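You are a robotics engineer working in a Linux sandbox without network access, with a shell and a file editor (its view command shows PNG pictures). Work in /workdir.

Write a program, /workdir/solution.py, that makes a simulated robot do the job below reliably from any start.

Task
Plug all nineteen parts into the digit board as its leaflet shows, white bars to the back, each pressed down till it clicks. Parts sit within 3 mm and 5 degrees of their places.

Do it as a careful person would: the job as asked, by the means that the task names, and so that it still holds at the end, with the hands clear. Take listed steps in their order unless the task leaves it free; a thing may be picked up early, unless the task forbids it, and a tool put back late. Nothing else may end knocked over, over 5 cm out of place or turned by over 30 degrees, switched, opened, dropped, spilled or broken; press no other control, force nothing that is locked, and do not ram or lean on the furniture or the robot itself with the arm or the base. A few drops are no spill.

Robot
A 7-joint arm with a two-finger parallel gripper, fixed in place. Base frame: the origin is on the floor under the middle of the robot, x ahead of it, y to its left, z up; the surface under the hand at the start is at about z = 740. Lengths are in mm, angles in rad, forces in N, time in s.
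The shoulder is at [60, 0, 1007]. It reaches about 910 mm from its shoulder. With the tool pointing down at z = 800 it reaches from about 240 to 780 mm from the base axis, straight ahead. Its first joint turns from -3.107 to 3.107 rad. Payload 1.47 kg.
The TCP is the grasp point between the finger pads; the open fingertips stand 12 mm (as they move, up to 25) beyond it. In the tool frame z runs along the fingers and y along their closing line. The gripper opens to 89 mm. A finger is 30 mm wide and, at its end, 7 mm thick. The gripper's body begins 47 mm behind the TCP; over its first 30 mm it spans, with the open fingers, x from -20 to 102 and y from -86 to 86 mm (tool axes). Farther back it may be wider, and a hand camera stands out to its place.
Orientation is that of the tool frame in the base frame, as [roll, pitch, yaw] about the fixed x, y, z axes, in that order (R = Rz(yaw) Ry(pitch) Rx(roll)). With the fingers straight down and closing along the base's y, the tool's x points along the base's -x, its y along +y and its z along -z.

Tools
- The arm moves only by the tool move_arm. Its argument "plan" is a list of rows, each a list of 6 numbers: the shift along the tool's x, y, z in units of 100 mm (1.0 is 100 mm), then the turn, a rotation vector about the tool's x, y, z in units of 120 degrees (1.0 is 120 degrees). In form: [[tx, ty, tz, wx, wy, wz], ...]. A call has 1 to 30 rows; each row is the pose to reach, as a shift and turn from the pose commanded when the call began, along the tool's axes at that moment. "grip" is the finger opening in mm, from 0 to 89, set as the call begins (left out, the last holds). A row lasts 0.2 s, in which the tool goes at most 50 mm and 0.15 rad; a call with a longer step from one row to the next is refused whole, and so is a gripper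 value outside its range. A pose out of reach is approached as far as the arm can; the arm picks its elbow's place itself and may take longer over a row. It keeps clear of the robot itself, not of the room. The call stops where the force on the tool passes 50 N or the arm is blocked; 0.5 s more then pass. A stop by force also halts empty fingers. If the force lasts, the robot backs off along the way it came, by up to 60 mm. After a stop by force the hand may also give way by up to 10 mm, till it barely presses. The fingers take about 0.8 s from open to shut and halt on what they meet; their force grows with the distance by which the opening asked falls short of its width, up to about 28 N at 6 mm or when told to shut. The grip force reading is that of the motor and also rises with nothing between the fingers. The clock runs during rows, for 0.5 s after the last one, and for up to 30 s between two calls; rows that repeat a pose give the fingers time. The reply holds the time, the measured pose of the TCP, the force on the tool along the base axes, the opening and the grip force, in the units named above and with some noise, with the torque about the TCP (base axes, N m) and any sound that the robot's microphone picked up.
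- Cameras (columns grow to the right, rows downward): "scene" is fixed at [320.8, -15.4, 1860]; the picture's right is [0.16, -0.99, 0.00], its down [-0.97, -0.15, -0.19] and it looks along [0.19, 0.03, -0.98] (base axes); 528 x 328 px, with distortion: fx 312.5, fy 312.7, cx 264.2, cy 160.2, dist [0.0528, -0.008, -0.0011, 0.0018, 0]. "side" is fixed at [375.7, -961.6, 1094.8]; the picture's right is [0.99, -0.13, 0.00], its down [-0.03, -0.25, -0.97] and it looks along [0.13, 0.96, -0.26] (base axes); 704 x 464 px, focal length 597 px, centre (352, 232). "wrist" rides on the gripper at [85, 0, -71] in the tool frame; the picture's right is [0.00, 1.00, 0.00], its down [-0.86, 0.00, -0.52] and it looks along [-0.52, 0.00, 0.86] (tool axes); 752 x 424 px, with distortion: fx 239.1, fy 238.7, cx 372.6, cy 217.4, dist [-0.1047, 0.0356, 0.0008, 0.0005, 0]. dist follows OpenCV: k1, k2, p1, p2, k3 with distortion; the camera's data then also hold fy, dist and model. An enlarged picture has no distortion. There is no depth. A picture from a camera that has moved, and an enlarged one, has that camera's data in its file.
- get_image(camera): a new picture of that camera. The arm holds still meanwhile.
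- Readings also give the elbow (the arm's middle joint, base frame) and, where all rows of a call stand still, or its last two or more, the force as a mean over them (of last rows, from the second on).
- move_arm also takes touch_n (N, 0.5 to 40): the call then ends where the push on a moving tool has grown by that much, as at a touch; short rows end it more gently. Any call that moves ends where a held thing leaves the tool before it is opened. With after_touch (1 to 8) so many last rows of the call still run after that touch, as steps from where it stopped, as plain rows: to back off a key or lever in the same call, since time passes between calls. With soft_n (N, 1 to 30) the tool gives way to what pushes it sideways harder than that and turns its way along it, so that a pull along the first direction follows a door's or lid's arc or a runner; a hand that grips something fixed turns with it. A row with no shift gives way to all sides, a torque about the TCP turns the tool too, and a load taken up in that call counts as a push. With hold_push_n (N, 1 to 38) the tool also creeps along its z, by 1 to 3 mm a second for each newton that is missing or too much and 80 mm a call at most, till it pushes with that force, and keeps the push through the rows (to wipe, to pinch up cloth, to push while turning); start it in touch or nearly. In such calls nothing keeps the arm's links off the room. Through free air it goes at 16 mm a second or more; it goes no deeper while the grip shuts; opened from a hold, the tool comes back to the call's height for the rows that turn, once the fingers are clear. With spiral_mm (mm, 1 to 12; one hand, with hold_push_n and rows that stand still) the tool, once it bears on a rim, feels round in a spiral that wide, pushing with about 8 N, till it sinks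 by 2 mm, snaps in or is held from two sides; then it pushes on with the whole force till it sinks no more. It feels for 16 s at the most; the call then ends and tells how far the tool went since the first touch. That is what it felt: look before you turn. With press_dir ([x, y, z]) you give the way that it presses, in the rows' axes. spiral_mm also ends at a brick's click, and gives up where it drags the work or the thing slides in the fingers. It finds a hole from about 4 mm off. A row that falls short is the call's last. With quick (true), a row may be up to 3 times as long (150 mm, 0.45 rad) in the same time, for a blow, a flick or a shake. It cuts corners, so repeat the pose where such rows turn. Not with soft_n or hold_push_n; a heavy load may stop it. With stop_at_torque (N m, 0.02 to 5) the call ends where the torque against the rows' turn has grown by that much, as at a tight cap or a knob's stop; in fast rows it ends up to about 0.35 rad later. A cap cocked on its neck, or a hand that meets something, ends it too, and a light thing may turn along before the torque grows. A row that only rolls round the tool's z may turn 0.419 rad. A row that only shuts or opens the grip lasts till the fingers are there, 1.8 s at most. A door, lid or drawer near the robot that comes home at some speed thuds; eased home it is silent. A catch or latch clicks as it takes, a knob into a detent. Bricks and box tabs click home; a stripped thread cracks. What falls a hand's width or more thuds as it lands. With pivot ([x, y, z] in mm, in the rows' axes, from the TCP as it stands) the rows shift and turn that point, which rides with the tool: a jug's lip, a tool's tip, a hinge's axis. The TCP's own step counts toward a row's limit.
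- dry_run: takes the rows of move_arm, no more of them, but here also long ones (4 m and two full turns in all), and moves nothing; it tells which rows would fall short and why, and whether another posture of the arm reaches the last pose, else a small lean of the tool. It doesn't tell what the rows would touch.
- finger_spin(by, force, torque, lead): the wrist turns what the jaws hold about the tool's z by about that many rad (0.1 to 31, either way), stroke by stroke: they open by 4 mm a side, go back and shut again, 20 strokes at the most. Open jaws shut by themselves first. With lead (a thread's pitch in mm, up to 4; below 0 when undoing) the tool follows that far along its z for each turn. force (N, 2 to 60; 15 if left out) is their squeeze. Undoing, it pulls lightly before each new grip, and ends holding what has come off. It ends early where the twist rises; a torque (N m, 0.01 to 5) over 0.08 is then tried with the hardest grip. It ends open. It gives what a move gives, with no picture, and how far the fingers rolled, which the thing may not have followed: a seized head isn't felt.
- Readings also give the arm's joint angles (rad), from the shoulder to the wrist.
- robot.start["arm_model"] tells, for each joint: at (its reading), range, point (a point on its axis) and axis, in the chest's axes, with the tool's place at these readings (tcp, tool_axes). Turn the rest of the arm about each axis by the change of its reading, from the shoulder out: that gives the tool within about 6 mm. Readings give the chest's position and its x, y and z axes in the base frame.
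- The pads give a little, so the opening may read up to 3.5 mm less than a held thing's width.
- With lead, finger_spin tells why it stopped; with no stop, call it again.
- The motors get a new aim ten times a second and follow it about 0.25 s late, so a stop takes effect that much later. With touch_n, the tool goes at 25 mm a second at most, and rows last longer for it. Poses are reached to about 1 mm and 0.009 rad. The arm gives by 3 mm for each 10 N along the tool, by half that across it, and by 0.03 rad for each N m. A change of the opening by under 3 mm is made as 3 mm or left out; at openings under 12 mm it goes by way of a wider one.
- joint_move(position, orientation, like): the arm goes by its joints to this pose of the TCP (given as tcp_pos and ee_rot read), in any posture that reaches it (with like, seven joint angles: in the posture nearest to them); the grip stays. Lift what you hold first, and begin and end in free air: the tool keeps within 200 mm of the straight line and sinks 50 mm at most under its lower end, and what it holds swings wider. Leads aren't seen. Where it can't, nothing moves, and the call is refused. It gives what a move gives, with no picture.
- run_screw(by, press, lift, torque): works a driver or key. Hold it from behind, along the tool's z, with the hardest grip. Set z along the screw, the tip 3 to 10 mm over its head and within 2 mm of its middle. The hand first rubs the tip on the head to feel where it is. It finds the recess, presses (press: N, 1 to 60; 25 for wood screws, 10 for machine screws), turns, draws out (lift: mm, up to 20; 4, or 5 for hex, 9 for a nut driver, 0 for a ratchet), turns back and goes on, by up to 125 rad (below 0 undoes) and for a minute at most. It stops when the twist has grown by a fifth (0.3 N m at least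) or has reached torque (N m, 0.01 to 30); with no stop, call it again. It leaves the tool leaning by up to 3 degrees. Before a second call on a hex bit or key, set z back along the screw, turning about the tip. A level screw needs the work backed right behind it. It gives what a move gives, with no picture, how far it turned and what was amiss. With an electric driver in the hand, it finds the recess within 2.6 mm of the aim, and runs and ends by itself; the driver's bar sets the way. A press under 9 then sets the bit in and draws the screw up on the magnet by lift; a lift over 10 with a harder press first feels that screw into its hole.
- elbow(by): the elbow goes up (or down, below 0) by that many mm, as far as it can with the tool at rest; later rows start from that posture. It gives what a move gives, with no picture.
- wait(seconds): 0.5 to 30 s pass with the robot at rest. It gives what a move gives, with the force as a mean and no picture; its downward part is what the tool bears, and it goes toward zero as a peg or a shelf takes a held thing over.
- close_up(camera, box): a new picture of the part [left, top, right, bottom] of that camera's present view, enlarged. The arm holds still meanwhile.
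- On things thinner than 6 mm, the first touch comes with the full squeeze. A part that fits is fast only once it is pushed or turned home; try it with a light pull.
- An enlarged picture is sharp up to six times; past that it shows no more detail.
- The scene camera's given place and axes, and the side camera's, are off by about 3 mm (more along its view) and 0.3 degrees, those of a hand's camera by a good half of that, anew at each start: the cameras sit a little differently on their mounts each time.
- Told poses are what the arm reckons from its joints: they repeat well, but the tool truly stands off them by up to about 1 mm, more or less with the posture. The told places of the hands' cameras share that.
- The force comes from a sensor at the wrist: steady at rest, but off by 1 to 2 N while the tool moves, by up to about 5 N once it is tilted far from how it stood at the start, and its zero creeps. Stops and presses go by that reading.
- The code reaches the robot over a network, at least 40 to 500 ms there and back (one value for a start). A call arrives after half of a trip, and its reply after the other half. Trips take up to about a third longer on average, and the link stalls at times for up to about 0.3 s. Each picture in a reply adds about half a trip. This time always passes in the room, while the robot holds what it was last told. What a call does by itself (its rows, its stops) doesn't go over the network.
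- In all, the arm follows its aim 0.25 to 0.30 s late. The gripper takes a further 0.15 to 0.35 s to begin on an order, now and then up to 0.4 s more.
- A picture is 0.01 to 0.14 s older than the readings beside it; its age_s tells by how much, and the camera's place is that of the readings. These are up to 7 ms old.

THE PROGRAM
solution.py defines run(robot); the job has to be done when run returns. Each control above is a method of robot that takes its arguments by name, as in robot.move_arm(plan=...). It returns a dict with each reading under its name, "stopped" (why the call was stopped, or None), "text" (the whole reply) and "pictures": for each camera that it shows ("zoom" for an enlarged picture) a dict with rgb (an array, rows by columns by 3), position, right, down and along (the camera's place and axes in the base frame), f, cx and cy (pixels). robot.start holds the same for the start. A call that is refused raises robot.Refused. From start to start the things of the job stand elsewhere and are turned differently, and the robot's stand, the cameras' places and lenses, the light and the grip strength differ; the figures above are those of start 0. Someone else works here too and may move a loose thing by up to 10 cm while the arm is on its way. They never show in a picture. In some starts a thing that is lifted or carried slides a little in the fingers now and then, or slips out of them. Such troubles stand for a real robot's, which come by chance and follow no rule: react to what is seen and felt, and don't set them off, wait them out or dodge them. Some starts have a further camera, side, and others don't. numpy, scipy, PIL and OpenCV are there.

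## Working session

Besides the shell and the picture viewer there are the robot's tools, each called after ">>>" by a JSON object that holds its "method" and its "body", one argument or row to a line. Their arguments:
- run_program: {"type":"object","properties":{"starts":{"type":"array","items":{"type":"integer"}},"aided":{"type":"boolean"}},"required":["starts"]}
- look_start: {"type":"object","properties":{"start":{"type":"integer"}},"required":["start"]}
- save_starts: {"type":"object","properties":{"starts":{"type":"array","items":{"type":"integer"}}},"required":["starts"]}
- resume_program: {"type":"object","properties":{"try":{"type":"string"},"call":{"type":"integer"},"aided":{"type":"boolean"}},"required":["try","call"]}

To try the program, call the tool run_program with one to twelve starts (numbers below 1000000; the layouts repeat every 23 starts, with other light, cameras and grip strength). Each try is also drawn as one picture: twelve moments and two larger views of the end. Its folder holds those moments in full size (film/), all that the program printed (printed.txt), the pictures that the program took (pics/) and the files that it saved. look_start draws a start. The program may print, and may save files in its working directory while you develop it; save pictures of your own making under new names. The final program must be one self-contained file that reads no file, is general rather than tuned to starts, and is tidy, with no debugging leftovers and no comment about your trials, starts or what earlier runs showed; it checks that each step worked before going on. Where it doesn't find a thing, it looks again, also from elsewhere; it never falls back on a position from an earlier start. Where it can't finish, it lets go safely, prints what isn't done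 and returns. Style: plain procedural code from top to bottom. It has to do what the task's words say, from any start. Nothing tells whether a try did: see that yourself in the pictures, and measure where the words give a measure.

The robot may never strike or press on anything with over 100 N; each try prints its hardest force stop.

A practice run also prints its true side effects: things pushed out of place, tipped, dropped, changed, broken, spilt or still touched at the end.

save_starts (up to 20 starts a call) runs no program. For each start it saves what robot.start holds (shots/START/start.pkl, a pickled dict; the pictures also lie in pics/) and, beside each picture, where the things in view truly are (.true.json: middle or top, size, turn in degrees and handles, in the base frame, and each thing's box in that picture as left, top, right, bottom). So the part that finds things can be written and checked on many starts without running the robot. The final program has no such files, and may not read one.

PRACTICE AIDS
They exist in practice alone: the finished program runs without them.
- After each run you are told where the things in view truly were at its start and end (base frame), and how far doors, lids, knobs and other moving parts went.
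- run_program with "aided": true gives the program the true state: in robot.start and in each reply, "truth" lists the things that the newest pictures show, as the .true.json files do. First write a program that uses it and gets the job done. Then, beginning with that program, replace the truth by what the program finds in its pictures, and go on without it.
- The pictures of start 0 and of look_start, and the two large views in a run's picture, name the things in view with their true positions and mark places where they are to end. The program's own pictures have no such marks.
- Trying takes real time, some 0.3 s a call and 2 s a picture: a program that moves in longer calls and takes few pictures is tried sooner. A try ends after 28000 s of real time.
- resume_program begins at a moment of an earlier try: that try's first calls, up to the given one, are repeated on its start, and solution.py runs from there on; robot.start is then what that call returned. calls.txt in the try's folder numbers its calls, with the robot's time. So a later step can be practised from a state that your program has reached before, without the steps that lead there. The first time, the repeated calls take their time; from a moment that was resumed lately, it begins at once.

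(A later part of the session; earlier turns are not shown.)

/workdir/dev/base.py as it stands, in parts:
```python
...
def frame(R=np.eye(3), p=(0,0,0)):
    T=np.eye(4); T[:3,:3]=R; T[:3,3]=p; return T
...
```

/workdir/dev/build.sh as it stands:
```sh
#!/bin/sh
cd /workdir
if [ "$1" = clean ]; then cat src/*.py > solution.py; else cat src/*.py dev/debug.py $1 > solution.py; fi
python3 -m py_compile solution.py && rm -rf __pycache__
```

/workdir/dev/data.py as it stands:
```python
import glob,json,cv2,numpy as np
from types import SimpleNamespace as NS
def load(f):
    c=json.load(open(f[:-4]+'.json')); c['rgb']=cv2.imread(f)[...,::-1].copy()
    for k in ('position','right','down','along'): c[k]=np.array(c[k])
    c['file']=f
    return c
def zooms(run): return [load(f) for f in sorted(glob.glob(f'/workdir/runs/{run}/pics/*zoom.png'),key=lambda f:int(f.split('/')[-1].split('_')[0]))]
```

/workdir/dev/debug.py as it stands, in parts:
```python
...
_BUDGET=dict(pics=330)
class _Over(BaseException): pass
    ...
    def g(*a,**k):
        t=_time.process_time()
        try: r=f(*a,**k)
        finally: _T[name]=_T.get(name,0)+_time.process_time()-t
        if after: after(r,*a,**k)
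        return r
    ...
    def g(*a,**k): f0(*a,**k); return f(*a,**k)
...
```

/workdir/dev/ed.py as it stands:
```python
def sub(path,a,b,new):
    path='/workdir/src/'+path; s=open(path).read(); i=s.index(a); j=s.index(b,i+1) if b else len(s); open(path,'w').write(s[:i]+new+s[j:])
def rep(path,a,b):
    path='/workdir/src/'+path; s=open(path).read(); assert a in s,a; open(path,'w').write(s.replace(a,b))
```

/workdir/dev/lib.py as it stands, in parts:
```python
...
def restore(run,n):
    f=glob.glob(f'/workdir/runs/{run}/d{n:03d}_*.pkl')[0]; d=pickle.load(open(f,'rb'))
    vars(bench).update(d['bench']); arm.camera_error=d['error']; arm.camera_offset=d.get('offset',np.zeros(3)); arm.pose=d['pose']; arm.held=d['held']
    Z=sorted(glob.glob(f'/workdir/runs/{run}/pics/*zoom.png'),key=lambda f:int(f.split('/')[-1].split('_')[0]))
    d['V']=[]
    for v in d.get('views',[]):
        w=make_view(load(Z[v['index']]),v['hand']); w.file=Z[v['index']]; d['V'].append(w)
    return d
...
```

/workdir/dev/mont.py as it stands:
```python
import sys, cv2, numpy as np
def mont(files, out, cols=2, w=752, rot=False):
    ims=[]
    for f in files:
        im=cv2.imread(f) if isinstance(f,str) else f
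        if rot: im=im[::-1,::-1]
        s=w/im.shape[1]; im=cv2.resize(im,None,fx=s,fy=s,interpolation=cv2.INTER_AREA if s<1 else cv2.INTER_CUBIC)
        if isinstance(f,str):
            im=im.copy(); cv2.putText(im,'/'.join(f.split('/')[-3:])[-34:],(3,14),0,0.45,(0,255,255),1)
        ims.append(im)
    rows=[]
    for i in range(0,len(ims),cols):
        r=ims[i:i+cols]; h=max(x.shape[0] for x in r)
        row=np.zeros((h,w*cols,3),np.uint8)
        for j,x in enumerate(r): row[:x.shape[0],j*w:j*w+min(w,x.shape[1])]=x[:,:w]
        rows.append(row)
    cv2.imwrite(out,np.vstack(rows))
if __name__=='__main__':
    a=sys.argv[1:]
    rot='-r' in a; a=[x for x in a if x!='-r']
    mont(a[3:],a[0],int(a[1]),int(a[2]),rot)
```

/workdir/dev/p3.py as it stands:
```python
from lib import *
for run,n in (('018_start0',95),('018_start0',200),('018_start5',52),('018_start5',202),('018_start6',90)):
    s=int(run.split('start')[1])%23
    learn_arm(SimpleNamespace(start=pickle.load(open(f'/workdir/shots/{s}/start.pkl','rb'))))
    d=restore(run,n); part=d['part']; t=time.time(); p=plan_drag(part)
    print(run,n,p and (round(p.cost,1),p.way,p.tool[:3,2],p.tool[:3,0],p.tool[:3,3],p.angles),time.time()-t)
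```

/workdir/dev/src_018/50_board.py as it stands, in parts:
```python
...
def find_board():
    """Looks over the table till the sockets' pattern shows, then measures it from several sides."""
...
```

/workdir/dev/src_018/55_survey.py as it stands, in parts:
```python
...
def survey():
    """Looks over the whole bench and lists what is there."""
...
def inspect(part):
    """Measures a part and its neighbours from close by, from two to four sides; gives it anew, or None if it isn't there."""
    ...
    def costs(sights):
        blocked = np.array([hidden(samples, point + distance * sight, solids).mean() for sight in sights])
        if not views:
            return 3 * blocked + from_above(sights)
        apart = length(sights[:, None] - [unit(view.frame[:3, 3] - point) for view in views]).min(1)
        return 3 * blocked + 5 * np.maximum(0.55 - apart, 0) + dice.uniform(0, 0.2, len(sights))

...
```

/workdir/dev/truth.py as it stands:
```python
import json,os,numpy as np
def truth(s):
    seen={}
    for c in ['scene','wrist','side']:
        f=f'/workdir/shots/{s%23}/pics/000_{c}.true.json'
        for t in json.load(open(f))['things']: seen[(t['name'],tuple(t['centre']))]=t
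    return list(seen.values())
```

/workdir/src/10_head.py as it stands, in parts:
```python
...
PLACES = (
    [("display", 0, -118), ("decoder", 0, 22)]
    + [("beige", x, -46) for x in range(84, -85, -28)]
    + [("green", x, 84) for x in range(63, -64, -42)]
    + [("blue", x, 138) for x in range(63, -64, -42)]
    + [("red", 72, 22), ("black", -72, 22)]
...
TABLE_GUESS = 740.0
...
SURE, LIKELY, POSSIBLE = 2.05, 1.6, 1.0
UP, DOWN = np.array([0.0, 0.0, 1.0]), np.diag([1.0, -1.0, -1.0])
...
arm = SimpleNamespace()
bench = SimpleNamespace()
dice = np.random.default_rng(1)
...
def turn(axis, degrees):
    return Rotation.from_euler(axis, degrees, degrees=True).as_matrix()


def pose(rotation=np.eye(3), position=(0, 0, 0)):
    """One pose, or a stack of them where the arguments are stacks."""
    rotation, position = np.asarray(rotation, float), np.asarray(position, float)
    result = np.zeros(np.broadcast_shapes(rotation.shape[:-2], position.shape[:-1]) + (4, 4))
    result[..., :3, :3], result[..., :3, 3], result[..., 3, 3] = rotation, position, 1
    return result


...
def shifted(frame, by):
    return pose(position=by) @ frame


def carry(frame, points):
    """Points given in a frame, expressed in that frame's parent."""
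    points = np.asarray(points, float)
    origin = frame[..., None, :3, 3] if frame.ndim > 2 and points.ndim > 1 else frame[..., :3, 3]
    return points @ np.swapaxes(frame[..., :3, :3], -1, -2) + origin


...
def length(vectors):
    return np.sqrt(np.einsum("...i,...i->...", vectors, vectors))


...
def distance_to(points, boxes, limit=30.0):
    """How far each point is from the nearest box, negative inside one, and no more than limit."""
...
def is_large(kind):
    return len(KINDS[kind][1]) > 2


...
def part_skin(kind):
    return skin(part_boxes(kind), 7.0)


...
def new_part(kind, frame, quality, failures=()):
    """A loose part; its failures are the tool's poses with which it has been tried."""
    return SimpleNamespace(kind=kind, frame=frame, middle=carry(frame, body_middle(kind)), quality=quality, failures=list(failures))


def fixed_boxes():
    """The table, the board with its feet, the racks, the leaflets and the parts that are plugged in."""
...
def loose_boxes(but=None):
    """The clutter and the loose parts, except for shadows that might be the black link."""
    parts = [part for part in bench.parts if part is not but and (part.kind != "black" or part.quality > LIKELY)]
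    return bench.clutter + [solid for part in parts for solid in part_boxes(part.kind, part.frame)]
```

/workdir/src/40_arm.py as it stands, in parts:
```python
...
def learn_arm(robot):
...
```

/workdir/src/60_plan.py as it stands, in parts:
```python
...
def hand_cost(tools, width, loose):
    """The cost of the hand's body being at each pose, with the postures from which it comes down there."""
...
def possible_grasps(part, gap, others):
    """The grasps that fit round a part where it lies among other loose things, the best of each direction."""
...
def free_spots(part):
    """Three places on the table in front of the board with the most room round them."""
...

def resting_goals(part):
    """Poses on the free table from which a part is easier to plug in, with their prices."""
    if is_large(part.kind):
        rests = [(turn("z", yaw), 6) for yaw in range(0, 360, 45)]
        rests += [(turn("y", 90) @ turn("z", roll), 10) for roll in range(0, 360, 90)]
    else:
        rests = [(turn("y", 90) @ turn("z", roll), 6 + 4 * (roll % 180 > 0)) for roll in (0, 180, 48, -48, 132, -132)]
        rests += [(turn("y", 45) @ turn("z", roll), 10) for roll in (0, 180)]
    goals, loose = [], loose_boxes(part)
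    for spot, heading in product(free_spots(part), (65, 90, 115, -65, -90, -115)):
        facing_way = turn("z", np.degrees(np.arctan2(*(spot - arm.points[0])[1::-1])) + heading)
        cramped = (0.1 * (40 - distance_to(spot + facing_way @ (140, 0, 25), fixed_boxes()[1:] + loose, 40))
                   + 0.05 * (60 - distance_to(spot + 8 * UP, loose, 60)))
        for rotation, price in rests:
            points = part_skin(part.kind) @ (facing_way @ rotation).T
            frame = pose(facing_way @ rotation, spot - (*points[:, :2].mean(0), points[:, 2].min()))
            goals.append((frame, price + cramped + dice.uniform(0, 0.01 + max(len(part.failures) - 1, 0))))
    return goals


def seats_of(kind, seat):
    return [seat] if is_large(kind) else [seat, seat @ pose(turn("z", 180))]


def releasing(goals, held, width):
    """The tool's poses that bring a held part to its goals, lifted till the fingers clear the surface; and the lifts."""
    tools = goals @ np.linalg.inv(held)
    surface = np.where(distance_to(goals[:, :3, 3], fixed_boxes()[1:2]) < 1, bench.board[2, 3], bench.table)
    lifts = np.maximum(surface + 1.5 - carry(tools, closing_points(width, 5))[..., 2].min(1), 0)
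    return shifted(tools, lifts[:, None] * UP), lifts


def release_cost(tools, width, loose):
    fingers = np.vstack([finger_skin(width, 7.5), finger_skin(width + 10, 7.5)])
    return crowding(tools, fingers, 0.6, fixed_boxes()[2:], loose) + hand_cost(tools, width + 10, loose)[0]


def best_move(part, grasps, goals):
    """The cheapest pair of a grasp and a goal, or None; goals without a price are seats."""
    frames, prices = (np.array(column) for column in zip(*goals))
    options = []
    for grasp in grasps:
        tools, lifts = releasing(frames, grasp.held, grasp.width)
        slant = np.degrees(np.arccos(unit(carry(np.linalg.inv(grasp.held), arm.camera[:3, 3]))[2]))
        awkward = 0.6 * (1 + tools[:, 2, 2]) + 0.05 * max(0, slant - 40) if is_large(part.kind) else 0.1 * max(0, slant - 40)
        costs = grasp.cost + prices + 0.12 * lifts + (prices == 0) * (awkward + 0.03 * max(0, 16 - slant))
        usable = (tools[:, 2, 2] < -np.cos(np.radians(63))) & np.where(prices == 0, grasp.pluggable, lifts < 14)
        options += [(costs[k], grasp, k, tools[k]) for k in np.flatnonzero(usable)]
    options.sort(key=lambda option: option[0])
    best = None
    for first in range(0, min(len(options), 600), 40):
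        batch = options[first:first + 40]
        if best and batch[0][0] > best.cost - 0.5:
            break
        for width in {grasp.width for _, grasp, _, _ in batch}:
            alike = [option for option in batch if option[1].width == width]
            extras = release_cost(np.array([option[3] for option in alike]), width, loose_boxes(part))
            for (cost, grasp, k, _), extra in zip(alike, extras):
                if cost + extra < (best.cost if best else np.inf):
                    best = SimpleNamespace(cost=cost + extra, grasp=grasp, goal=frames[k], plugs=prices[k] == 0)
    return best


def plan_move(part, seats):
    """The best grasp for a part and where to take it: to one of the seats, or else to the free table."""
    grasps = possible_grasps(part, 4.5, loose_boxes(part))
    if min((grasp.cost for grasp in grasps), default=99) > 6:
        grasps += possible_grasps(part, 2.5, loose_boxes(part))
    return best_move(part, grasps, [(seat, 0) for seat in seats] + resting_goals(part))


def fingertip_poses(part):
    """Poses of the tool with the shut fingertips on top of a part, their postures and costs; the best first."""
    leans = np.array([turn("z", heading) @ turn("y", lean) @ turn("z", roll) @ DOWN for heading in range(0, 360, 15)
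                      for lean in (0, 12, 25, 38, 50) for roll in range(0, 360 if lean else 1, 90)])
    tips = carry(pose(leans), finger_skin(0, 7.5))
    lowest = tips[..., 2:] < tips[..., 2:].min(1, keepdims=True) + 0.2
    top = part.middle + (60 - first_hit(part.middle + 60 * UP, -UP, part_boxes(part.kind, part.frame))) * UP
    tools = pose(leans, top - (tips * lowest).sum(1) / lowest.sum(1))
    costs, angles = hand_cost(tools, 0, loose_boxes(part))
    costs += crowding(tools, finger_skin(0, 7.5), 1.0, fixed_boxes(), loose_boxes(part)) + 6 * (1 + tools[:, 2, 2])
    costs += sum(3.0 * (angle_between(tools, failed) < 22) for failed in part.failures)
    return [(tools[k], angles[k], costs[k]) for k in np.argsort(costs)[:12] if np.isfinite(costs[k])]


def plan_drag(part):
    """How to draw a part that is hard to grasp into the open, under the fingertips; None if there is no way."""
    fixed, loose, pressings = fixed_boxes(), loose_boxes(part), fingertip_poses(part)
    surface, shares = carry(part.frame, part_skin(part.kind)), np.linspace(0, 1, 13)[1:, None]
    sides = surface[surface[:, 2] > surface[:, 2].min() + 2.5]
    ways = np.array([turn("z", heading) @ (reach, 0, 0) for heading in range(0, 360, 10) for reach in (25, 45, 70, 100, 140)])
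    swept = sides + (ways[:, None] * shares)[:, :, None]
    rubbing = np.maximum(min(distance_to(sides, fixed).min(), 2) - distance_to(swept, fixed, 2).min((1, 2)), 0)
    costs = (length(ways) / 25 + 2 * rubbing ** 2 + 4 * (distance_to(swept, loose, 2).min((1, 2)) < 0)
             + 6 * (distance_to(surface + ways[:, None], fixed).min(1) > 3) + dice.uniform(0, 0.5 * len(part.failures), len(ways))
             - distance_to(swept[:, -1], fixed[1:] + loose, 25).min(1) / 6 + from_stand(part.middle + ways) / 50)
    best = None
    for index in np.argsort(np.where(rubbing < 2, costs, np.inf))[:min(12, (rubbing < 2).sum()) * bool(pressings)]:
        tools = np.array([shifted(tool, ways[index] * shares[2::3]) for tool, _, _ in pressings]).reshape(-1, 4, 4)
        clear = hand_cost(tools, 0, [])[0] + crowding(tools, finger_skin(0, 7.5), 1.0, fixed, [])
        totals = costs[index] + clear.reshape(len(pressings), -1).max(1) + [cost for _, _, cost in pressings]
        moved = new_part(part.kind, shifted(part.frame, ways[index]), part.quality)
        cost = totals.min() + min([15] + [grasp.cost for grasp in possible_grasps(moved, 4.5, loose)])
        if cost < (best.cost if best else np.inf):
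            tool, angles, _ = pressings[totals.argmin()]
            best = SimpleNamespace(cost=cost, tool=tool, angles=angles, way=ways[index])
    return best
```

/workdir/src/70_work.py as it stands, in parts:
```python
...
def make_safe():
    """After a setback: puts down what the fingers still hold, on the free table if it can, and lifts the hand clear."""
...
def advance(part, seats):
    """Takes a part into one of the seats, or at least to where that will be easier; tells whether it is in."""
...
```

```bash
cd /workdir/dev; export OMP_NUM_THREADS=1; python3 - <<'EOF'
from ed import *
rep('60_plan.py',"""    ways = np.array([turn("z", heading) @ (reach, 0, 0) for heading in range(0, 360, 10) for reach in (25, 45, 70, 100, 140)])
""","""    ways = np.array([turn("z", heading) @ (reach, 0, 0) for reach in (25, 45, 70, 100, 140) for heading in range(0, 360, 10)])
""")
rep('60_plan.py',"""    best = None
    for index in np.argsort(np.where(rubbing < 2, costs, np.inf))[:min(12, (rubbing < 2).sum()) * bool(pressings)]:
""","""    costs[rubbing >= 2] = np.inf
    best, shortlist = None, (np.argsort(costs.reshape(5, 36))[:, :3] + 36 * np.arange(5)[:, None]).ravel()
    for index in shortlist[np.isfinite(costs[shortlist])] if pressings else ():
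""")
EOF
python3 p3.py
```

```text
018_start0 95 (np.float64(19.9), array([24.62, -4.34,  0.  ]), array([ 0.2 ,  0.05, -0.98]), array([-0.26,  0.97,  0.  ]), array([721.7 , 125.05, 782.76]), array([ 0.18,  0.66,  0.  ,  1.51,  0.02,  0.77, -1.67])) 7.829909563064575
018_start0 200 (np.float64(15.9), array([25.,  0.,  0.]), array([ 0.2 ,  0.05, -0.98]), array([-0.26,  0.97,  0.  ]), array([718.87, 184.58, 778.76]), array([ 0.27,  0.69, -0.  ,  1.44, -0.  ,  0.8 , -1.56])) 6.214141607284546
018_start5 52 (np.float64(17.5), array([45.,  0.,  0.]), array([ 0.37, -0.21, -0.91]), array([ 0.78, -0.45,  0.42]), array([ 699.21, -322.84,  780.95]), array([-0.46,  0.7 , -0.  ,  1.56, -0.06,  0.46,  0.1 ])) 3.20119309425354
018_start5 202 (np.float64(31.9), array([-24.62,  -4.34,   0.  ]), array([ 0.66, -0.38, -0.64]), array([-0.5 , -0.87, -0.  ]), array([ 805.37, -387.58,  777.58]), array([-0.44,  1.11, -0.07,  1.13, -0.04,  0.03,  1.69])) 9.258866548538208
018_start6 90 (np.float64(18.8), array([-28.93,  34.47,   0.  ]), array([ 0.66,  0.38, -0.64]), array([0.56, 0.32, 0.77]), array([789.05, 387.22, 784.71]), array([ 0.44,  1.04,  0.07,  1.25, -0.04, -0.02, -0.04])) 9.211693286895752
```

```bash
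cd /workdir/dev; export OMP_NUM_THREADS=1; cat > p4.py <<'EOF'
from lib import *
run='018_start0'
learn_arm(SimpleNamespace(start=pickle.load(open(f'/workdir/shots/0/start.pkl','rb'))))
d=restore(run,95); bench.parts=[]; bench.plugged=[]; bench.clutter=[]
print(bench.board[:3,3])
for kind,x,y in PLACES:
    seat=bench.board@pose(position=(x,y,0)); out=[]
    part=new_part(kind,pose(np.eye(3),(400,0,760)),2)
    goals=resting_goals(part); g=min(goals,key=lambda g:g[1])
    cheap=[g for g in goals if g[1]<7][:12:2]
    for f,_ in cheap[:6]:
        part=new_part(kind,f,2); t=time.time(); m=plan_move(part,seats_of(kind,seat))
        tl=m and m.goal@np.linalg.inv(m.grasp.held)
        out.append(m and f"{'P' if m.plugs else 's'}{m.cost:.1f}/{np.degrees(np.arccos(min(1,-tl[2,2]))):.0f}")
    print(kind,x,y,out,round(time.time()-t,1),flush=True)
    bench.plugged.append((kind,seat))
EOF
python3 p4.py
```

```text
[589.28  10.03 763.58]
display 0 -118 ['P1.2/20', 'P1.6/20', 'P1.2/20', 'P1.0/5', 'P0.8/10', 'P1.1/5'] 1.1
decoder 0 22 ['P1.1/20', 'P1.5/20', 'P1.1/20', 'P0.9/5', 'P0.8/10', 'P1.0/5'] 1.1
beige 84 -46 ['P2.8/55', 'P3.4/55', 'P2.8/55', 'P3.4/55', 'P2.7/55', 'P2.8/55'] 0.6
beige 56 -46 ['P3.0/45', 'P4.0/50', 'P3.0/45', 'P4.0/50', 'P2.9/45', 'P3.0/45'] 0.6
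beige 28 -46 ['P3.0/45', 'P4.0/50', 'P3.0/45', 'P4.0/50', 'P2.9/45', 'P3.0/45'] 0.4
beige 0 -46 ['P2.6/60', 'P3.0/60', 'P2.6/60', 'P3.0/60', 'P2.6/60', 'P2.6/60'] 0.5
beige -28 -46 ['P3.5/60', 'P3.8/60', 'P3.5/60', 'P3.8/60', 'P3.4/60', 'P3.5/60'] 0.5
beige -56 -46 ['P4.7/60', 'P5.0/60', 'P4.7/60', 'P5.0/60', 'P4.6/60', 'P4.7/60'] 0.6
beige -84 -46 ['s7.2/20', 's6.9/10', 's7.2/20', 's6.9/10', 's6.9/10', 's7.0/15'] 0.7
green 63 84 ['P2.4/50', 'P3.4/50', 'P2.4/50', 'P3.4/50', 'P2.4/50', 'P2.4/50'] 0.8
green 21 84 ['P2.4/50', 'P3.4/50', 'P2.4/50', 'P3.4/50', 'P2.4/50', 'P2.4/50'] 0.9
green -21 84 ['P1.9/60', 'P2.2/60', 'P1.9/60', 'P2.2/60', 'P1.8/60', 'P1.9/60'] 0.8
green -63 84 ['P3.4/60', 'P3.7/60', 'P3.4/60', 'P3.7/60', 'P3.3/60', 'P3.4/60'] 0.8
blue 63 138 ['P3.4/45', 's6.9/10', 'P3.4/45', 's6.9/10', 'P3.3/45', 'P3.4/45'] 0.7
blue 21 138 ['P3.4/45', 's6.9/10', 'P3.4/45', 's6.9/10', 'P3.3/45', 'P3.4/45'] 0.7
blue -21 138 ['P3.4/45', 's6.9/10', 'P3.4/45', 's6.9/10', 'P3.3/45', 'P3.4/45'] 0.7
blue -63 138 ['P3.1/45', 'P3.5/60', 'P3.1/45', 'P3.5/60', 'P3.1/45', 'P3.1/45'] 0.7
red 72 22 ['P3.3/45', 'P4.3/50', 'P3.3/45', 'P4.3/50', 'P3.2/45', 'P3.3/45'] 0.8
black -72 22 ['s7.5/20', 's7.1/10', 's7.5/20', 's7.1/10', 's7.1/5', 's7.2/15'] 0.7
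```

```bash
cd /workdir/dev; export OMP_NUM_THREADS=1; cat > p5.py <<'EOF'
from lib import *
run='018_start0'
learn_arm(SimpleNamespace(start=pickle.load(open(f'/workdir/shots/0/start.pkl','rb'))))
d=restore(run,95); bench.parts=[]; bench.plugged=[]; bench.clutter=[]
for kind,x,y in PLACES:
    seat=bench.board@pose(position=(x,y,0)); out=[]
    if (x,y) in ((-84,-46),(-72,22),(63,138)):
      part=new_part(kind,pose(np.eye(3),(400,0,760)),2)
      goals=resting_goals(part)[:48]
      for i,(f,pr) in enumerate(goals):
        if i%8>1 and i//8 not in (1,4): continue
        part=new_part(kind,f,2); m=best_move(part,possible_grasps(part,4.5,[]),[(s,0) for s in seats_of(kind,seat)])
        tl=m and m.goal@np.linalg.inv(m.grasp.held)
        print(kind,x,i//8,i%8,round(pr,1),m and f"{m.cost:.1f} ({m.grasp.cost:.1f}) w{m.grasp.width} over {m.grasp.overhang:.1f} z{tl[:3,2]} x{tl[:3,0]} hand{hand_cost(tl[None],m.grasp.width+10,[])[0]} rel {release_cost(releasing(m.goal[None],m.grasp.held,m.grasp.width)[0],m.grasp.width,[])}")
    bench.plugged.append((kind,seat))
EOF
python3 p5.py; grep -A12 "== beige \[-84" ../runs/018_start{0,5,6}/printed.txt | cut -c1-200 | grep -v held | head -50
```

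```text
beige -84 0 0 7.4 8.1 (2.6) w32 over 5.3 z[ 0.57 -0.   -0.82] x[-0.82  0.   -0.57] hand[1.45] rel [1.33]
beige -84 0 1 7.4 8.1 (2.6) w32 over 5.3 z[ 0.57 -0.   -0.82] x[-0.82  0.   -0.57] hand[1.45] rel [1.33]
beige -84 1 0 6.0 8.1 (2.5) w32 over 5.3 z[ 0.57 -0.   -0.82] x[-0.82  0.   -0.57] hand[1.45] rel [1.33]
beige -84 1 1 6.0 8.1 (2.5) w32 over 5.3 z[ 0.57 -0.   -0.82] x[-0.82  0.   -0.57] hand[1.45] rel [1.33]
beige -84 1 2 10.0 3.9 (2.9) w14 over 0.8 z[ 0.    0.77 -0.64] x[0.   0.64 0.77] hand[0.16] rel [0.75]
beige -84 1 3 10.0 3.9 (2.9) w14 over 0.8 z[ 0.    0.77 -0.64] x[0.   0.64 0.77] hand[0.16] rel [0.75]
beige -84 1 4 10.0 3.9 (2.9) w14 over 0.8 z[ 0.    0.77 -0.64] x[0.   0.64 0.77] hand[0.16] rel [0.75]
beige -84 1 5 10.0 3.9 (2.9) w14 over 0.8 z[ 0.    0.77 -0.64] x[0.   0.64 0.77] hand[0.16] rel [0.75]
beige -84 1 6 10.0 1.0 (1.0) w32 over 0.0 z[ 0.09 -0.   -1.  ] x[ 1.   -0.    0.09] hand[0.] rel [0.]
beige -84 1 7 10.0 1.0 (1.0) w32 over 0.0 z[ 0.17 -0.   -0.98] x[ 0.98 -0.    0.17] hand[0.01] rel [0.01]
beige -84 2 0 6.0 7.9 (2.4) w32 over 5.3 z[ 0.57 -0.   -0.82] x[-0.82  0.   -0.57] hand[1.45] rel [1.33]
beige -84 2 1 6.0 7.9 (2.4) w32 over 5.3 z[ 0.57 -0.   -0.82] x[-0.82  0.   -0.57] hand[1.45] rel [1.33]
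beige -84 3 0 7.7 8.1 (2.6) w32 over 5.3 z[ 0.57 -0.   -0.82] x[-0.82  0.   -0.57] hand[1.45] rel [1.33]
beige -84 3 1 7.7 8.1 (2.6) w32 over 5.3 z[ 0.57 -0.   -0.82] x[-0.82  0.   -0.57] hand[1.45] rel [1.33]
beige -84 4 0 6.0 8.1 (2.5) w32 over 5.3 z[ 0.57 -0.   -0.82] x[-0.82  0.   -0.57] hand[1.45] rel [1.33]
beige -84 4 1 6.0 8.1 (2.5) w32 over 5.3 z[ 0.57 -0.   -0.82] x[-0.82  0.   -0.57] hand[1.45] rel [1.33]
beige -84 4 2 10.0 3.4 (2.4) w14 over 0.8 z[ 0.    0.77 -0.64] x[0.   0.64 0.77] hand[0.16] rel [0.75]
beige -84 4 3 10.0 3.9 (2.9) w14 over 0.8 z[ 0.    0.77 -0.64] x[0.   0.64 0.77] hand[0.16] rel [0.75]
beige -84 4 4 10.0 3.9 (2.9) w14 over 0.8 z[ 0.    0.77 -0.64] x[0.   0.64 0.77] hand[0.16] rel [0.75]
beige -84 4 5 10.0 3.4 (2.4) w14 over 0.8 z[ 0.    0.77 -0.64] x[0.   0.64 0.77] hand[0.16] rel [0.75]
beige -84 4 6 10.0 1.0 (1.0) w32 over 0.0 z[ 0.09 -0.   -1.  ] x[ 1.   -0.    0.09] hand[0.] rel [0.]
beige -84 4 7 10.0 1.0 (1.0) w32 over 0.0 z[ 0.17 -0.   -0.98] x[ 0.98 -0.    0.17] hand[0.01] rel [0.01]
beige -84 5 0 6.0 7.9 (2.4) w32 over 5.3 z[ 0.57 -0.   -0.82] x[-0.82  0.   -0.57] hand[1.45] rel [1.33]
beige -84 5 1 6.0 7.9 (2.4) w32 over 5.3 z[ 0.57 -0.   -0.82] x[-0.82  0.   -0.57] hand[1.45] rel [1.33]
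blue 63 0 0 7.4 3.3 (1.7) w32 over 6.7 z[ 0.71 -0.   -0.71] x[ 0.71 -0.    0.71] hand[inf] rel [0.49]
blue 63 0 1 7.4 3.3 (1.7) w32 over 6.7 z[ 0.71 -0.   -0.71] x[ 0.71 -0.    0.71] hand[inf] rel [0.49]
blue 63 1 0 6.0 3.4 (1.8) w32 over 6.7 z[ 0.71 -0.   -0.71] x[ 0.71 -0.    0.71] hand[inf] rel [0.49]
blue 63 1 1 6.0 3.4 (1.8) w32 over 6.7 z[ 0.71 -0.   -0.71] x[ 0.71 -0.    0.71] hand[inf] rel [0.49]
blue 63 1 2 10.0 4.3 (2.9) w14 over 0.8 z[-0.   -0.77 -0.64] x[-0.   -0.64  0.77] hand[1.15] rel [1.15]
blue 63 1 3 10.0 4.3 (2.9) w14 over 0.8 z[-0.   -0.77 -0.64] x[-0.   -0.64  0.77] hand[1.15] rel [1.15]
blue 63 1 4 10.0 4.3 (2.9) w14 over 0.8 z[-0.   -0.77 -0.64] x[-0.   -0.64  0.77] hand[1.15] rel [1.15]
blue 63 1 5 10.0 4.3 (2.9) w14 over 0.8 z[-0.   -0.77 -0.64] x[-0.   -0.64  0.77] hand[1.15] rel [1.15]
blue 63 1 6 10.0 0.9 (0.9) w32 over 0.0 z[ 0.26 -0.   -0.97] x[ 0.97 -0.    0.26] hand[0.03] rel [0.03]
blue 63 1 7 10.0 0.9 (0.9) w32 over 0.0 z[ 0.26 -0.   -0.97] x[ 0.97 -0.    0.26] hand[0.03] rel [0.03]
blue 63 2 0 6.0 6.9 (2.4) w32 over 5.3 z[ 0.57 -0.   -0.82] x[-0.82  0.   -0.57] hand[0.96] rel [0.36]
blue 63 2 1 6.0 6.9 (2.4) w32 over 5.3 z[ 0.57 -0.   -0.82] x[-0.82  0.   -0.57] hand[0.96] rel [0.36]
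blue 63 3 0 7.7 7.1 (2.6) w32 over 5.3 z[ 0.57 -0.   -0.82] x[-0.82  0.   -0.57] hand[0.96] rel [0.36]
blue 63 3 1 7.7 7.1 (2.6) w32 over 5.3 z[ 0.57 -0.   -0.82] x[-0.82  0.   -0.57] hand[0.96] rel [0.36]
blue 63 4 0 6.0 3.4 (1.8) w32 over 6.7 z[ 0.71 -0.   -0.71] x[ 0.71 -0.    0.71] hand[inf] rel [0.49]
blue 63 4 1 6.0 3.4 (1.8) w32 over 6.7 z[ 0.71 -0.   -0.71] x[ 0.71 -0.    0.71] hand[inf] rel [0.49]
blue 63 4 2 10.0 3.8 (2.4) w14 over 0.8 z[-0.   -0.77 -0.64] x[-0.   -0.64  0.77] hand[1.15] rel [1.15]
blue 63 4 3 10.0 4.3 (2.9) w14 over 0.8 z[-0.   -0.77 -0.64] x[-0.   -0.64  0.77] hand[1.15] rel [1.15]
blue 63 4 4 10.0 4.3 (2.9) w14 over 0.8 z[-0.   -0.77 -0.64] x[-0.   -0.64  0.77] hand[1.15] rel [1.15]
blue 63 4 5 10.0 3.8 (2.4) w14 over 0.8 z[-0.   -0.77 -0.64] x[-0.   -0.64  0.77] hand[1.15] rel [1.15]
blue 63 4 6 10.0 0.9 (0.9) w32 over 0.0 z[ 0.26 -0.   -0.97] x[ 0.97 -0.    0.26] hand[0.03] rel [0.03]
blue 63 4 7 10.0 0.9 (0.9) w32 over 0.0 z[ 0.26 -0.   -0.97] x[ 0.97 -0.    0.26] hand[0.03] rel [0.03]
blue 63 5 0 6.0 6.9 (2.4) w32 over 5.3 z[ 0.57 -0.   -0.82] x[-0.82  0.   -0.57] hand[0.96] rel [0.36]
blue 63 5 1 6.0 6.9 (2.4) w32 over 5.3 z[ 0.57 -0.   -0.82] x[-0.82  0.   -0.57] hand[0.96] rel [0.36]
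black -72 0 0 7.4 8.2 (2.8) w30 over 5.1 z[-0.57  0.   -0.82] x[ 0.82 -0.   -0.57] hand[inf] rel [1.22]
black -72 0 1 7.4 8.2 (2.8) w30 over 5.1 z[-0.57  0.   -0.82] x[ 0.82 -0.   -0.57] hand[inf] rel [1.22]
black -72 1 0 6.0 8.2 (2.7) w30 over 5.1 z[-0.57  0.   -0.82] x[ 0.82 -0.   -0.57] hand[inf] rel [1.22]
black -72 1 1 6.0 8.2 (2.7) w30 over 5.1 z[-0.57  0.   -0.82] x[ 0.82 -0.   -0.57] hand[inf] rel [1.22]
black -72 1 2 10.0 3.4 (3.0) w12 over 0.9 z[-0.   -0.77 -0.64] x[-0.   -0.64  0.77] hand[0.26] rel [0.16]
black -72 1 3 10.0 3.3 (2.9) w12 over 0.9 z[-0.   -0.77 -0.64] x[-0.   -0.64  0.77] hand[0.26] rel [0.16]
black -72 1 4 10.0 3.3 (2.9) w12 over 0.9 z[-0.   -0.77 -0.64] x[-0.   -0.64  0.77] hand[0.26] rel [0.16]
black -72 1 5 10.0 3.4 (3.0) w12 over 0.9 z[-0.   -0.77 -0.64] x[-0.   -0.64  0.77] hand[0.26] rel [0.16]
black -72 1 6 10.0 0.9 (0.8) w30 over 0.2 z[ 0.34 -0.   -0.94] x[ 0.94 -0.    0.34] hand[0.06] rel [0.06]
black -72 1 7 10.0 0.9 (0.8) w30 over 0.2 z[ 0.34 -0.   -0.94] x[ 0.94 -0.    0.34] hand[0.06] rel [0.06]
black -72 2 0 6.0 8.0 (2.6) w30 over 5.1 z[-0.57  0.   -0.82] x[ 0.82 -0.   -0.57] hand[inf] rel [1.22]
black -72 2 1 6.0 8.0 (2.6) w30 over 5.1 z[-0.57  0.   -0.82] x[ 0.82 -0.   -0.57] hand[inf] rel [1.22]
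black -72 3 0 7.7 8.2 (2.8) w30 over 5.1 z[-0.57  0.   -0.82] x[ 0.82 -0.   -0.57] hand[inf] rel [1.22]
black -72 3 1 7.7 8.2 (2.8) w30 over 5.1 z[-0.57  0.   -0.82] x[ 0.82 -0.   -0.57] hand[inf] rel [1.22]
black -72 4 0 6.0 8.2 (2.7) w30 over 5.1 z[-0.57  0.   -0.82] x[ 0.82 -0.   -0.57] hand[inf] rel [1.22]
black -72 4 1 6.0 8.2 (2.7) w30 over 5.1 z[-0.57  0.   -0.82] x[ 0.82 -0.   -0.57] hand[inf] rel [1.22]
black -72 4 2 10.0 2.9 (2.5) w12 over 0.9 z[-0.   -0.77 -0.64] x[-0.   -0.64  0.77] hand[0.26] rel [0.16]
black -72 4 3 10.0 3.4 (3.0) w12 over 0.9 z[-0.   -0.77 -0.64] x[-0.   -0.64  0.77] hand[0.26] rel [0.16]
black -72 4 4 10.0 3.4 (3.0) w12 over 0.9 z[-0.   -0.77 -0.64] x[-0.   -0.64  0.77] hand[0.26] rel [0.16]
black -72 4 5 10.0 2.9 (2.5) w12 over 0.9 z[-0.   -0.77 -0.64] x[-0.   -0.64  0.77] hand[0.26] rel [0.16]
black -72 4 6 10.0 0.9 (0.8) w30 over 0.2 z[ 0.34 -0.   -0.94] x[ 0.94 -0.    0.34] hand[0.06] rel [0.06]
black -72 4 7 10.0 0.9 (0.8) w30 over 0.2 z[ 0.34 -0.   -0.94] x[ 0.94 -0.    0.34] hand[0.06] rel [0.06]
black -72 5 0 6.0 8.0 (2.6) w30 over 5.1 z[-0.57  0.   -0.82] x[ 0.82 -0.   -0.57] hand[inf] rel [1.22]
black -72 5 1 6.0 8.0 (2.6) w30 over 5.1 z[-0.57  0.   -0.82] x[ 0.82 -0.   -0.57] hand[inf] rel [1.22]
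../runs/018_start0/printed.txt:== beige [-84. -46.] t=1467.7 call 511 pic 126 wall 2319
../runs/018_start0/printed.txt-  close d68 2v beige [386. -87. 747.] q2.14 -> None
../runs/018_start0/printed.txt-  survey d69 14 2 2 7 gre2.1 gre2.2 gre2.0 gre2.1 blu2.2 blu2.1 blu2.2 blu2.1 red2.2 bla2.0 bla1.2 bla1.2
../runs/018_start0/printed.txt-  survey d70 14 2 2 6 gre2.1 gre2.2 gre2.1 gre2.1 blu2.2 blu2.2 blu2.2 blu2.1 red2.2 bla2.0 bei1.9 bla1.3 bla1.2 bla1.0
../runs/018_start0/printed.txt-  close d71 2v beige [326. -39. 747.] q1.86 -> [325.7 -38.8 746.6] q2.12 up[-1. -0. -0.] [ 0.92  0.84  0.91 -0.  ]
../runs/018_start0/printed.txt-  plan d72 stage cost 7.4 (1.3) w32 o41.0 lean 25/25 over 17.0 [ 380. -119.  747.]
../runs/018_start0/printed.txt-  close d73 2v beige [ 373. -125.  747.] q2.15 -> [ 371.9 -125.1  746.6] q2.18 up[-1. -0.  0.] [ 0.94  0.88  0.91 -0.  ]
../runs/018_start0/printed.txt-  plan d74 plug cost 5.9 (2.4) w32 o41.0 lean 55/35 over 5.3 
../runs/018_start0/printed.txt-   REFUSED it found no way there; nothing moved [484. -36. 850.] [ 0.33 -0.02 -0.23  2.51  2.22 -0.07  1.  ] from [ 559. -316.  939.] [-0.38  0.25 -0.15  2.45  0.09 -0.5
../runs/018_start0/printed.txt-   REFUSED it found no way there; nothing moved [484. -36. 850.] [ 0.33 -0.02 -0.23  2.51  2.22 -0.07  1.  ] from [ 510. -244.  898.] [-0.01  0.12 -0.21  2.47  1.18 -0.3
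../runs/018_start0/printed.txt-   SHORT [483.56 -35.56 850.18] [481.8, -33.5, 846.9] [-2.4, 3.1, -0.7] [0.143, -0.014, -0.042, 2.519, 2.171, -0.066, 1.058] []
../runs/018_start0/printed.txt-Trying again with the beige part: the part sits too badly in the fingers.
--
../runs/018_start5/printed.txt:== beige [-84. -46.] t=1991.2 call 702 pic 177 wall 2935
../runs/018_start5/printed.txt-  close d99 2v beige [ 696. -322.  745.] q2.09 -> [ 696.4 -321.2  745.6] q2.11 up[-1.  0.  0.] [ 0.93  0.82  0.91 -0.  ]
../runs/018_start5/printed.txt-  plan none
../runs/018_start5/printed.txt-Trying again with the beige part: no grasp fits.
../runs/018_start5/printed.txt-  close d101 2v beige [ 696. -321.  746.] q2.11 -> [ 696.7 -321.4  745. ] q2.04 up[ 1.   -0.04 -0.08] [0.92 0.76 0.91 2.07]
../runs/018_start5/printed.txt-  close d102 3v beige [ 697. -321.  745.] q2.04 -> [ 696.3 -321.3  745.6] q2.05 up[-1.  0. -0.] [0.89 0.78 0.94 0.  ]
../runs/018_start5/printed.txt-  plan none
../runs/018_start5/printed.txt-Trying again with the beige part: no grasp fits.
../runs/018_start5/printed.txt-  close d104 2v beige [ 696. -321.  746.] q2.05 -> [ 696.5 -321.8  744.8] q2.04 up[-1.    0.09  0.01] [0.91 0.79 0.91 2.4 ]
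../runs/018_start5/printed.txt-  close d105 3v beige [ 696. -322.  745.] q2.04 -> [ 696.5 -321.7  745.6] q2.06 up[-1.  0.  0.] [0.91 0.77 0.94 0.  ]
../runs/018_start5/printed.txt-  plan d106 stage cost 15.0 (8.7) w38.0 o43.0 lean 5/5 over 29.0 [ 394. -314.  746.]
../runs/018_start5/printed.txt-   touch 3 off [ 0.22 -0.05  0.2 ] [0.6, 0.4, 0.1]
../runs/018_start5/printed.txt-  close d107 2v beige [ 388. -321.  746.] q2.15 -> [ 386.7 -321.   745.6] q2.20 up[-1. -0. -0.] [ 0.91  0.93  0.9  -0.  ]
--
../runs/018_start6/printed.txt:== beige [-84. -46.] t=991.5 call 423 pic 98 wall 1872
../runs/018_start6/printed.txt-  close d55 2v beige [ 333. -176.  754.] q2.15 -> [ 333.6 -175.7  748.1] q2.15 up[-1.   -0.01 -0.01] [ 0.95  0.88  0.83 -1.28]
../runs/018_start6/printed.txt-  plan d56 stage cost 6.8 (0.7) w32 o41.0 lean 11/10 over 11.4 [ 374. -107.  747.]
../runs/018_start6/printed.txt-   touch 3 off [-0.76  0.09  1.43] [-0.3, 0.2, 0.7]
../runs/018_start6/printed.txt-  close d57 2v beige [ 374. -117.  748.] q2.15 -> [ 374.5 -117.9  748.6] q2.15 up[-1.  0.  0.] [ 0.94  0.87  0.86 -1.9 ]
../runs/018_start6/printed.txt-  plan d58 plug cost 5.1 (2.2) w32 o41.0 lean 55/35 over 5.2 
../runs/018_start6/printed.txt-   REFUSED it found no way there; nothing moved [486.  64. 850.] [-0.03 -0.03  0.    2.56 -1.93 -0.02 -1.23] from [ 382. -261.  937.] [-0.42 -0.15  0.    2.37 -0.66  1.0
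../runs/018_start6/printed.txt-   touch 6 off [-0.12 -0.11  4.25] [-0.5, 0.8, 0.1]
../runs/018_start6/printed.txt-   touch 6 off [0.32 0.08 4.38] [-0.7, 0.9, 1.1]
```

```bash
cd /workdir/dev; export OMP_NUM_THREADS=1; python3 - <<'EOF'
from ed import *
sub('60_plan.py',"def resting_goals(part):","def seats_of(",'''def resting_goals(part, seats=()):
    """Poses on the free table for a part, priced by how well it can be plugged in once it has settled there."""
    if is_large(part.kind):
        rests = [(turn("z", yaw), 0) for yaw in range(0, 360, 45)]
        rests += [(turn("y", 90) @ turn("z", roll), 4) for roll in range(0, 360, 90)]
    else:
        rests = [(turn("y", 90) @ turn("z", roll), 4 * (roll % 180 > 0)) for roll in (0, 180, 48, -48, 132, -132)]
        rests += [(turn("y", 45) @ turn("z", roll), 4) for roll in (0, 180)]
    goals, loose = [], loose_boxes(part)
    for spot, heading in product(free_spots(part), (65, 90, 115, -65, -90, -115)):
        facing_way = turn("z", np.degrees(np.arctan2(*(spot - arm.points[0])[1::-1])) + heading)
        turned = pose([facing_way @ rotation for rotation, _ in rests])
        points = carry(turned, part_skin(part.kind))
        frames = shifted(turned, spot - np.column_stack([points[..., :2].mean(1), points[..., 2].min(1)]))
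        later = 3 + 0.1 * (40 - distance_to(spot + facing_way @ (140, 0, 25), fixed_boxes()[1:] + loose, 40))
        if seats and not is_large(part.kind):
            move = best_move(part, possible_grasps(new_part(part.kind, frames[0], SURE), 4.5, loose), seats)
            later = min(move.cost, 15) if move else 15
        price = 2.5 + later + len(part.failures) + 0.05 * (60 - distance_to(spot + 8 * UP, loose, 60))
        goals += [(frame, price + extra + dice.uniform(0, max(len(part.failures) - 1, 0.01))) for frame, (_, extra) in zip(frames, rests)]
    return goals


''')
sub('60_plan.py',"    return best_move(part, grasps, [(seat, 0) for seat","def fingertip_poses",'''    seats = [(seat, 0) for seat in seats]
    move = best_move(part, grasps, seats) if seats else None
    if grasps and (move is None or move.cost > 5.5):
        move = best_move(part, grasps, seats + resting_goals(part, seats))
    return move


''')
EOF
python3 p4.py
```

```text
[589.28  10.03 763.58]
display 0 -118 ['P1.3/10', 'P1.1/5', 'P0.8/10', 'P1.0/5', 'P1.2/20', 'P1.6/20'] 0.5
decoder 0 22 ['P1.3/10', 'P1.0/5', 'P0.8/10', 'P1.0/5', 'P1.1/20', 'P1.5/20'] 0.7
beige 84 -46 ['P2.7/55', 'P2.8/55', 'P3.4/55', 'P2.8/55', 'P3.4/55', 'P2.7/55'] 0.2
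beige 56 -46 ['P2.9/45', 'P3.0/45', 'P4.0/50', 'P3.0/45', 'P4.0/50', 'P2.9/45'] 0.4
beige 28 -46 ['P2.9/45', 'P3.0/45', 'P4.0/50', 'P3.0/45', 'P4.0/50', 'P2.9/45'] 0.5
beige 0 -46 ['P2.6/60', 'P2.6/60', 'P3.0/60', 'P2.6/60', 'P3.0/60', 'P2.6/60'] 0.5
beige -28 -46 ['P3.4/60', 'P3.5/60', 'P3.8/60', 'P3.5/60', 'P3.8/60', 'P3.4/60'] 0.5
beige -56 -46 ['P4.6/60', 'P4.7/60', 'P5.0/60', 'P4.7/60', 'P5.0/60', 'P4.6/60'] 0.3
beige -84 -46 ['P8.1/35', 'P8.1/35', 'P7.9/35', 'P8.1/35', 'P7.9/35', 'P8.1/35'] 7.4
green 63 84 ['P2.4/50', 'P2.4/50', 'P3.4/50', 'P2.4/50', 'P3.4/50', 'P2.4/50'] 0.3
green 21 84 ['P2.4/50', 'P2.4/50', 'P3.4/50', 'P2.4/50', 'P3.4/50', 'P2.4/50'] 0.5
green -21 84 ['P1.8/60', 'P1.9/60', 'P2.2/60', 'P1.9/60', 'P2.2/60', 'P1.8/60'] 0.5
green -63 84 ['P3.3/60', 'P3.4/60', 'P3.7/60', 'P3.4/60', 'P3.7/60', 'P3.3/60'] 0.5
blue 63 138 ['P3.3/45', 'P3.4/45', 'P6.9/35', 'P3.4/45', 'P6.9/35', 'P3.3/45'] 0.4
blue 21 138 ['P3.3/45', 'P3.4/45', 'P6.9/35', 'P3.4/45', 'P6.9/35', 'P3.3/45'] 0.5
blue -21 138 ['P3.3/45', 'P3.4/45', 'P7.0/35', 'P3.4/45', 'P7.0/35', 'P3.3/45'] 0.3
blue -63 138 ['P3.1/45', 'P3.1/45', 'P3.5/60', 'P3.1/45', 'P3.5/60', 'P3.1/45'] 0.5
red 72 22 ['P3.2/45', 'P3.3/45', 'P4.3/50', 'P3.3/45', 'P4.3/50', 'P3.2/45'] 0.3
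black -72 22 ['P8.2/35', 'P8.2/35', 'P8.0/35', 'P8.2/35', 'P8.0/35', 'P8.1/35'] 9.0
```

```bash
cd /workdir; cat > dev/extra.py <<'EOF'
_BUDGET['pics']=70
def _hard(robot):
    vars(bench).update(table=TABLE_GUESS, leaflets=[], racks=[], plugged=[], parts=[], clutter=[], stale=True)
    learn_arm(robot); find_board(); survey()
    from collections import Counter
    print('COUNT',dict(Counter(p.kind for p in bench.parts if p.quality>LIKELY)))
    todo=[]
    for p in bench.parts:
        if p.quality<LIKELY: continue
        c=min([g.cost for g in possible_grasps(p,4.5,loose_boxes(p))],default=99)
        if c>6: c=min([c]+[g.cost for g in possible_grasps(p,2.5,loose_boxes(p))])
        print('  g',p.kind,p.middle.round(),p.frame[2,:3],round(p.quality,2),round(c,1))
        if c>5: todo.append((c,p.kind,p.middle))
    for c,kind,where in sorted(todo,key=lambda t:-t[0]):
        print('== HARD',kind,where.round(),round(c,1))
        for _ in range(5):
            try:
                cand=min((p for p in bench.parts if p.kind==kind),key=lambda p:length(p.middle-where))
                part=inspect(cand)
                if part is None: break
                ok=advance(part,[]); where=part.middle
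                if not any(part is p for p in bench.parts): print('STAGED'); break
            except Setback as e:
                print('Trying again with the',e); make_safe()
_run=_hard
EOF
sh dev/build.sh dev/extra.py
```

```text
(no output)
```

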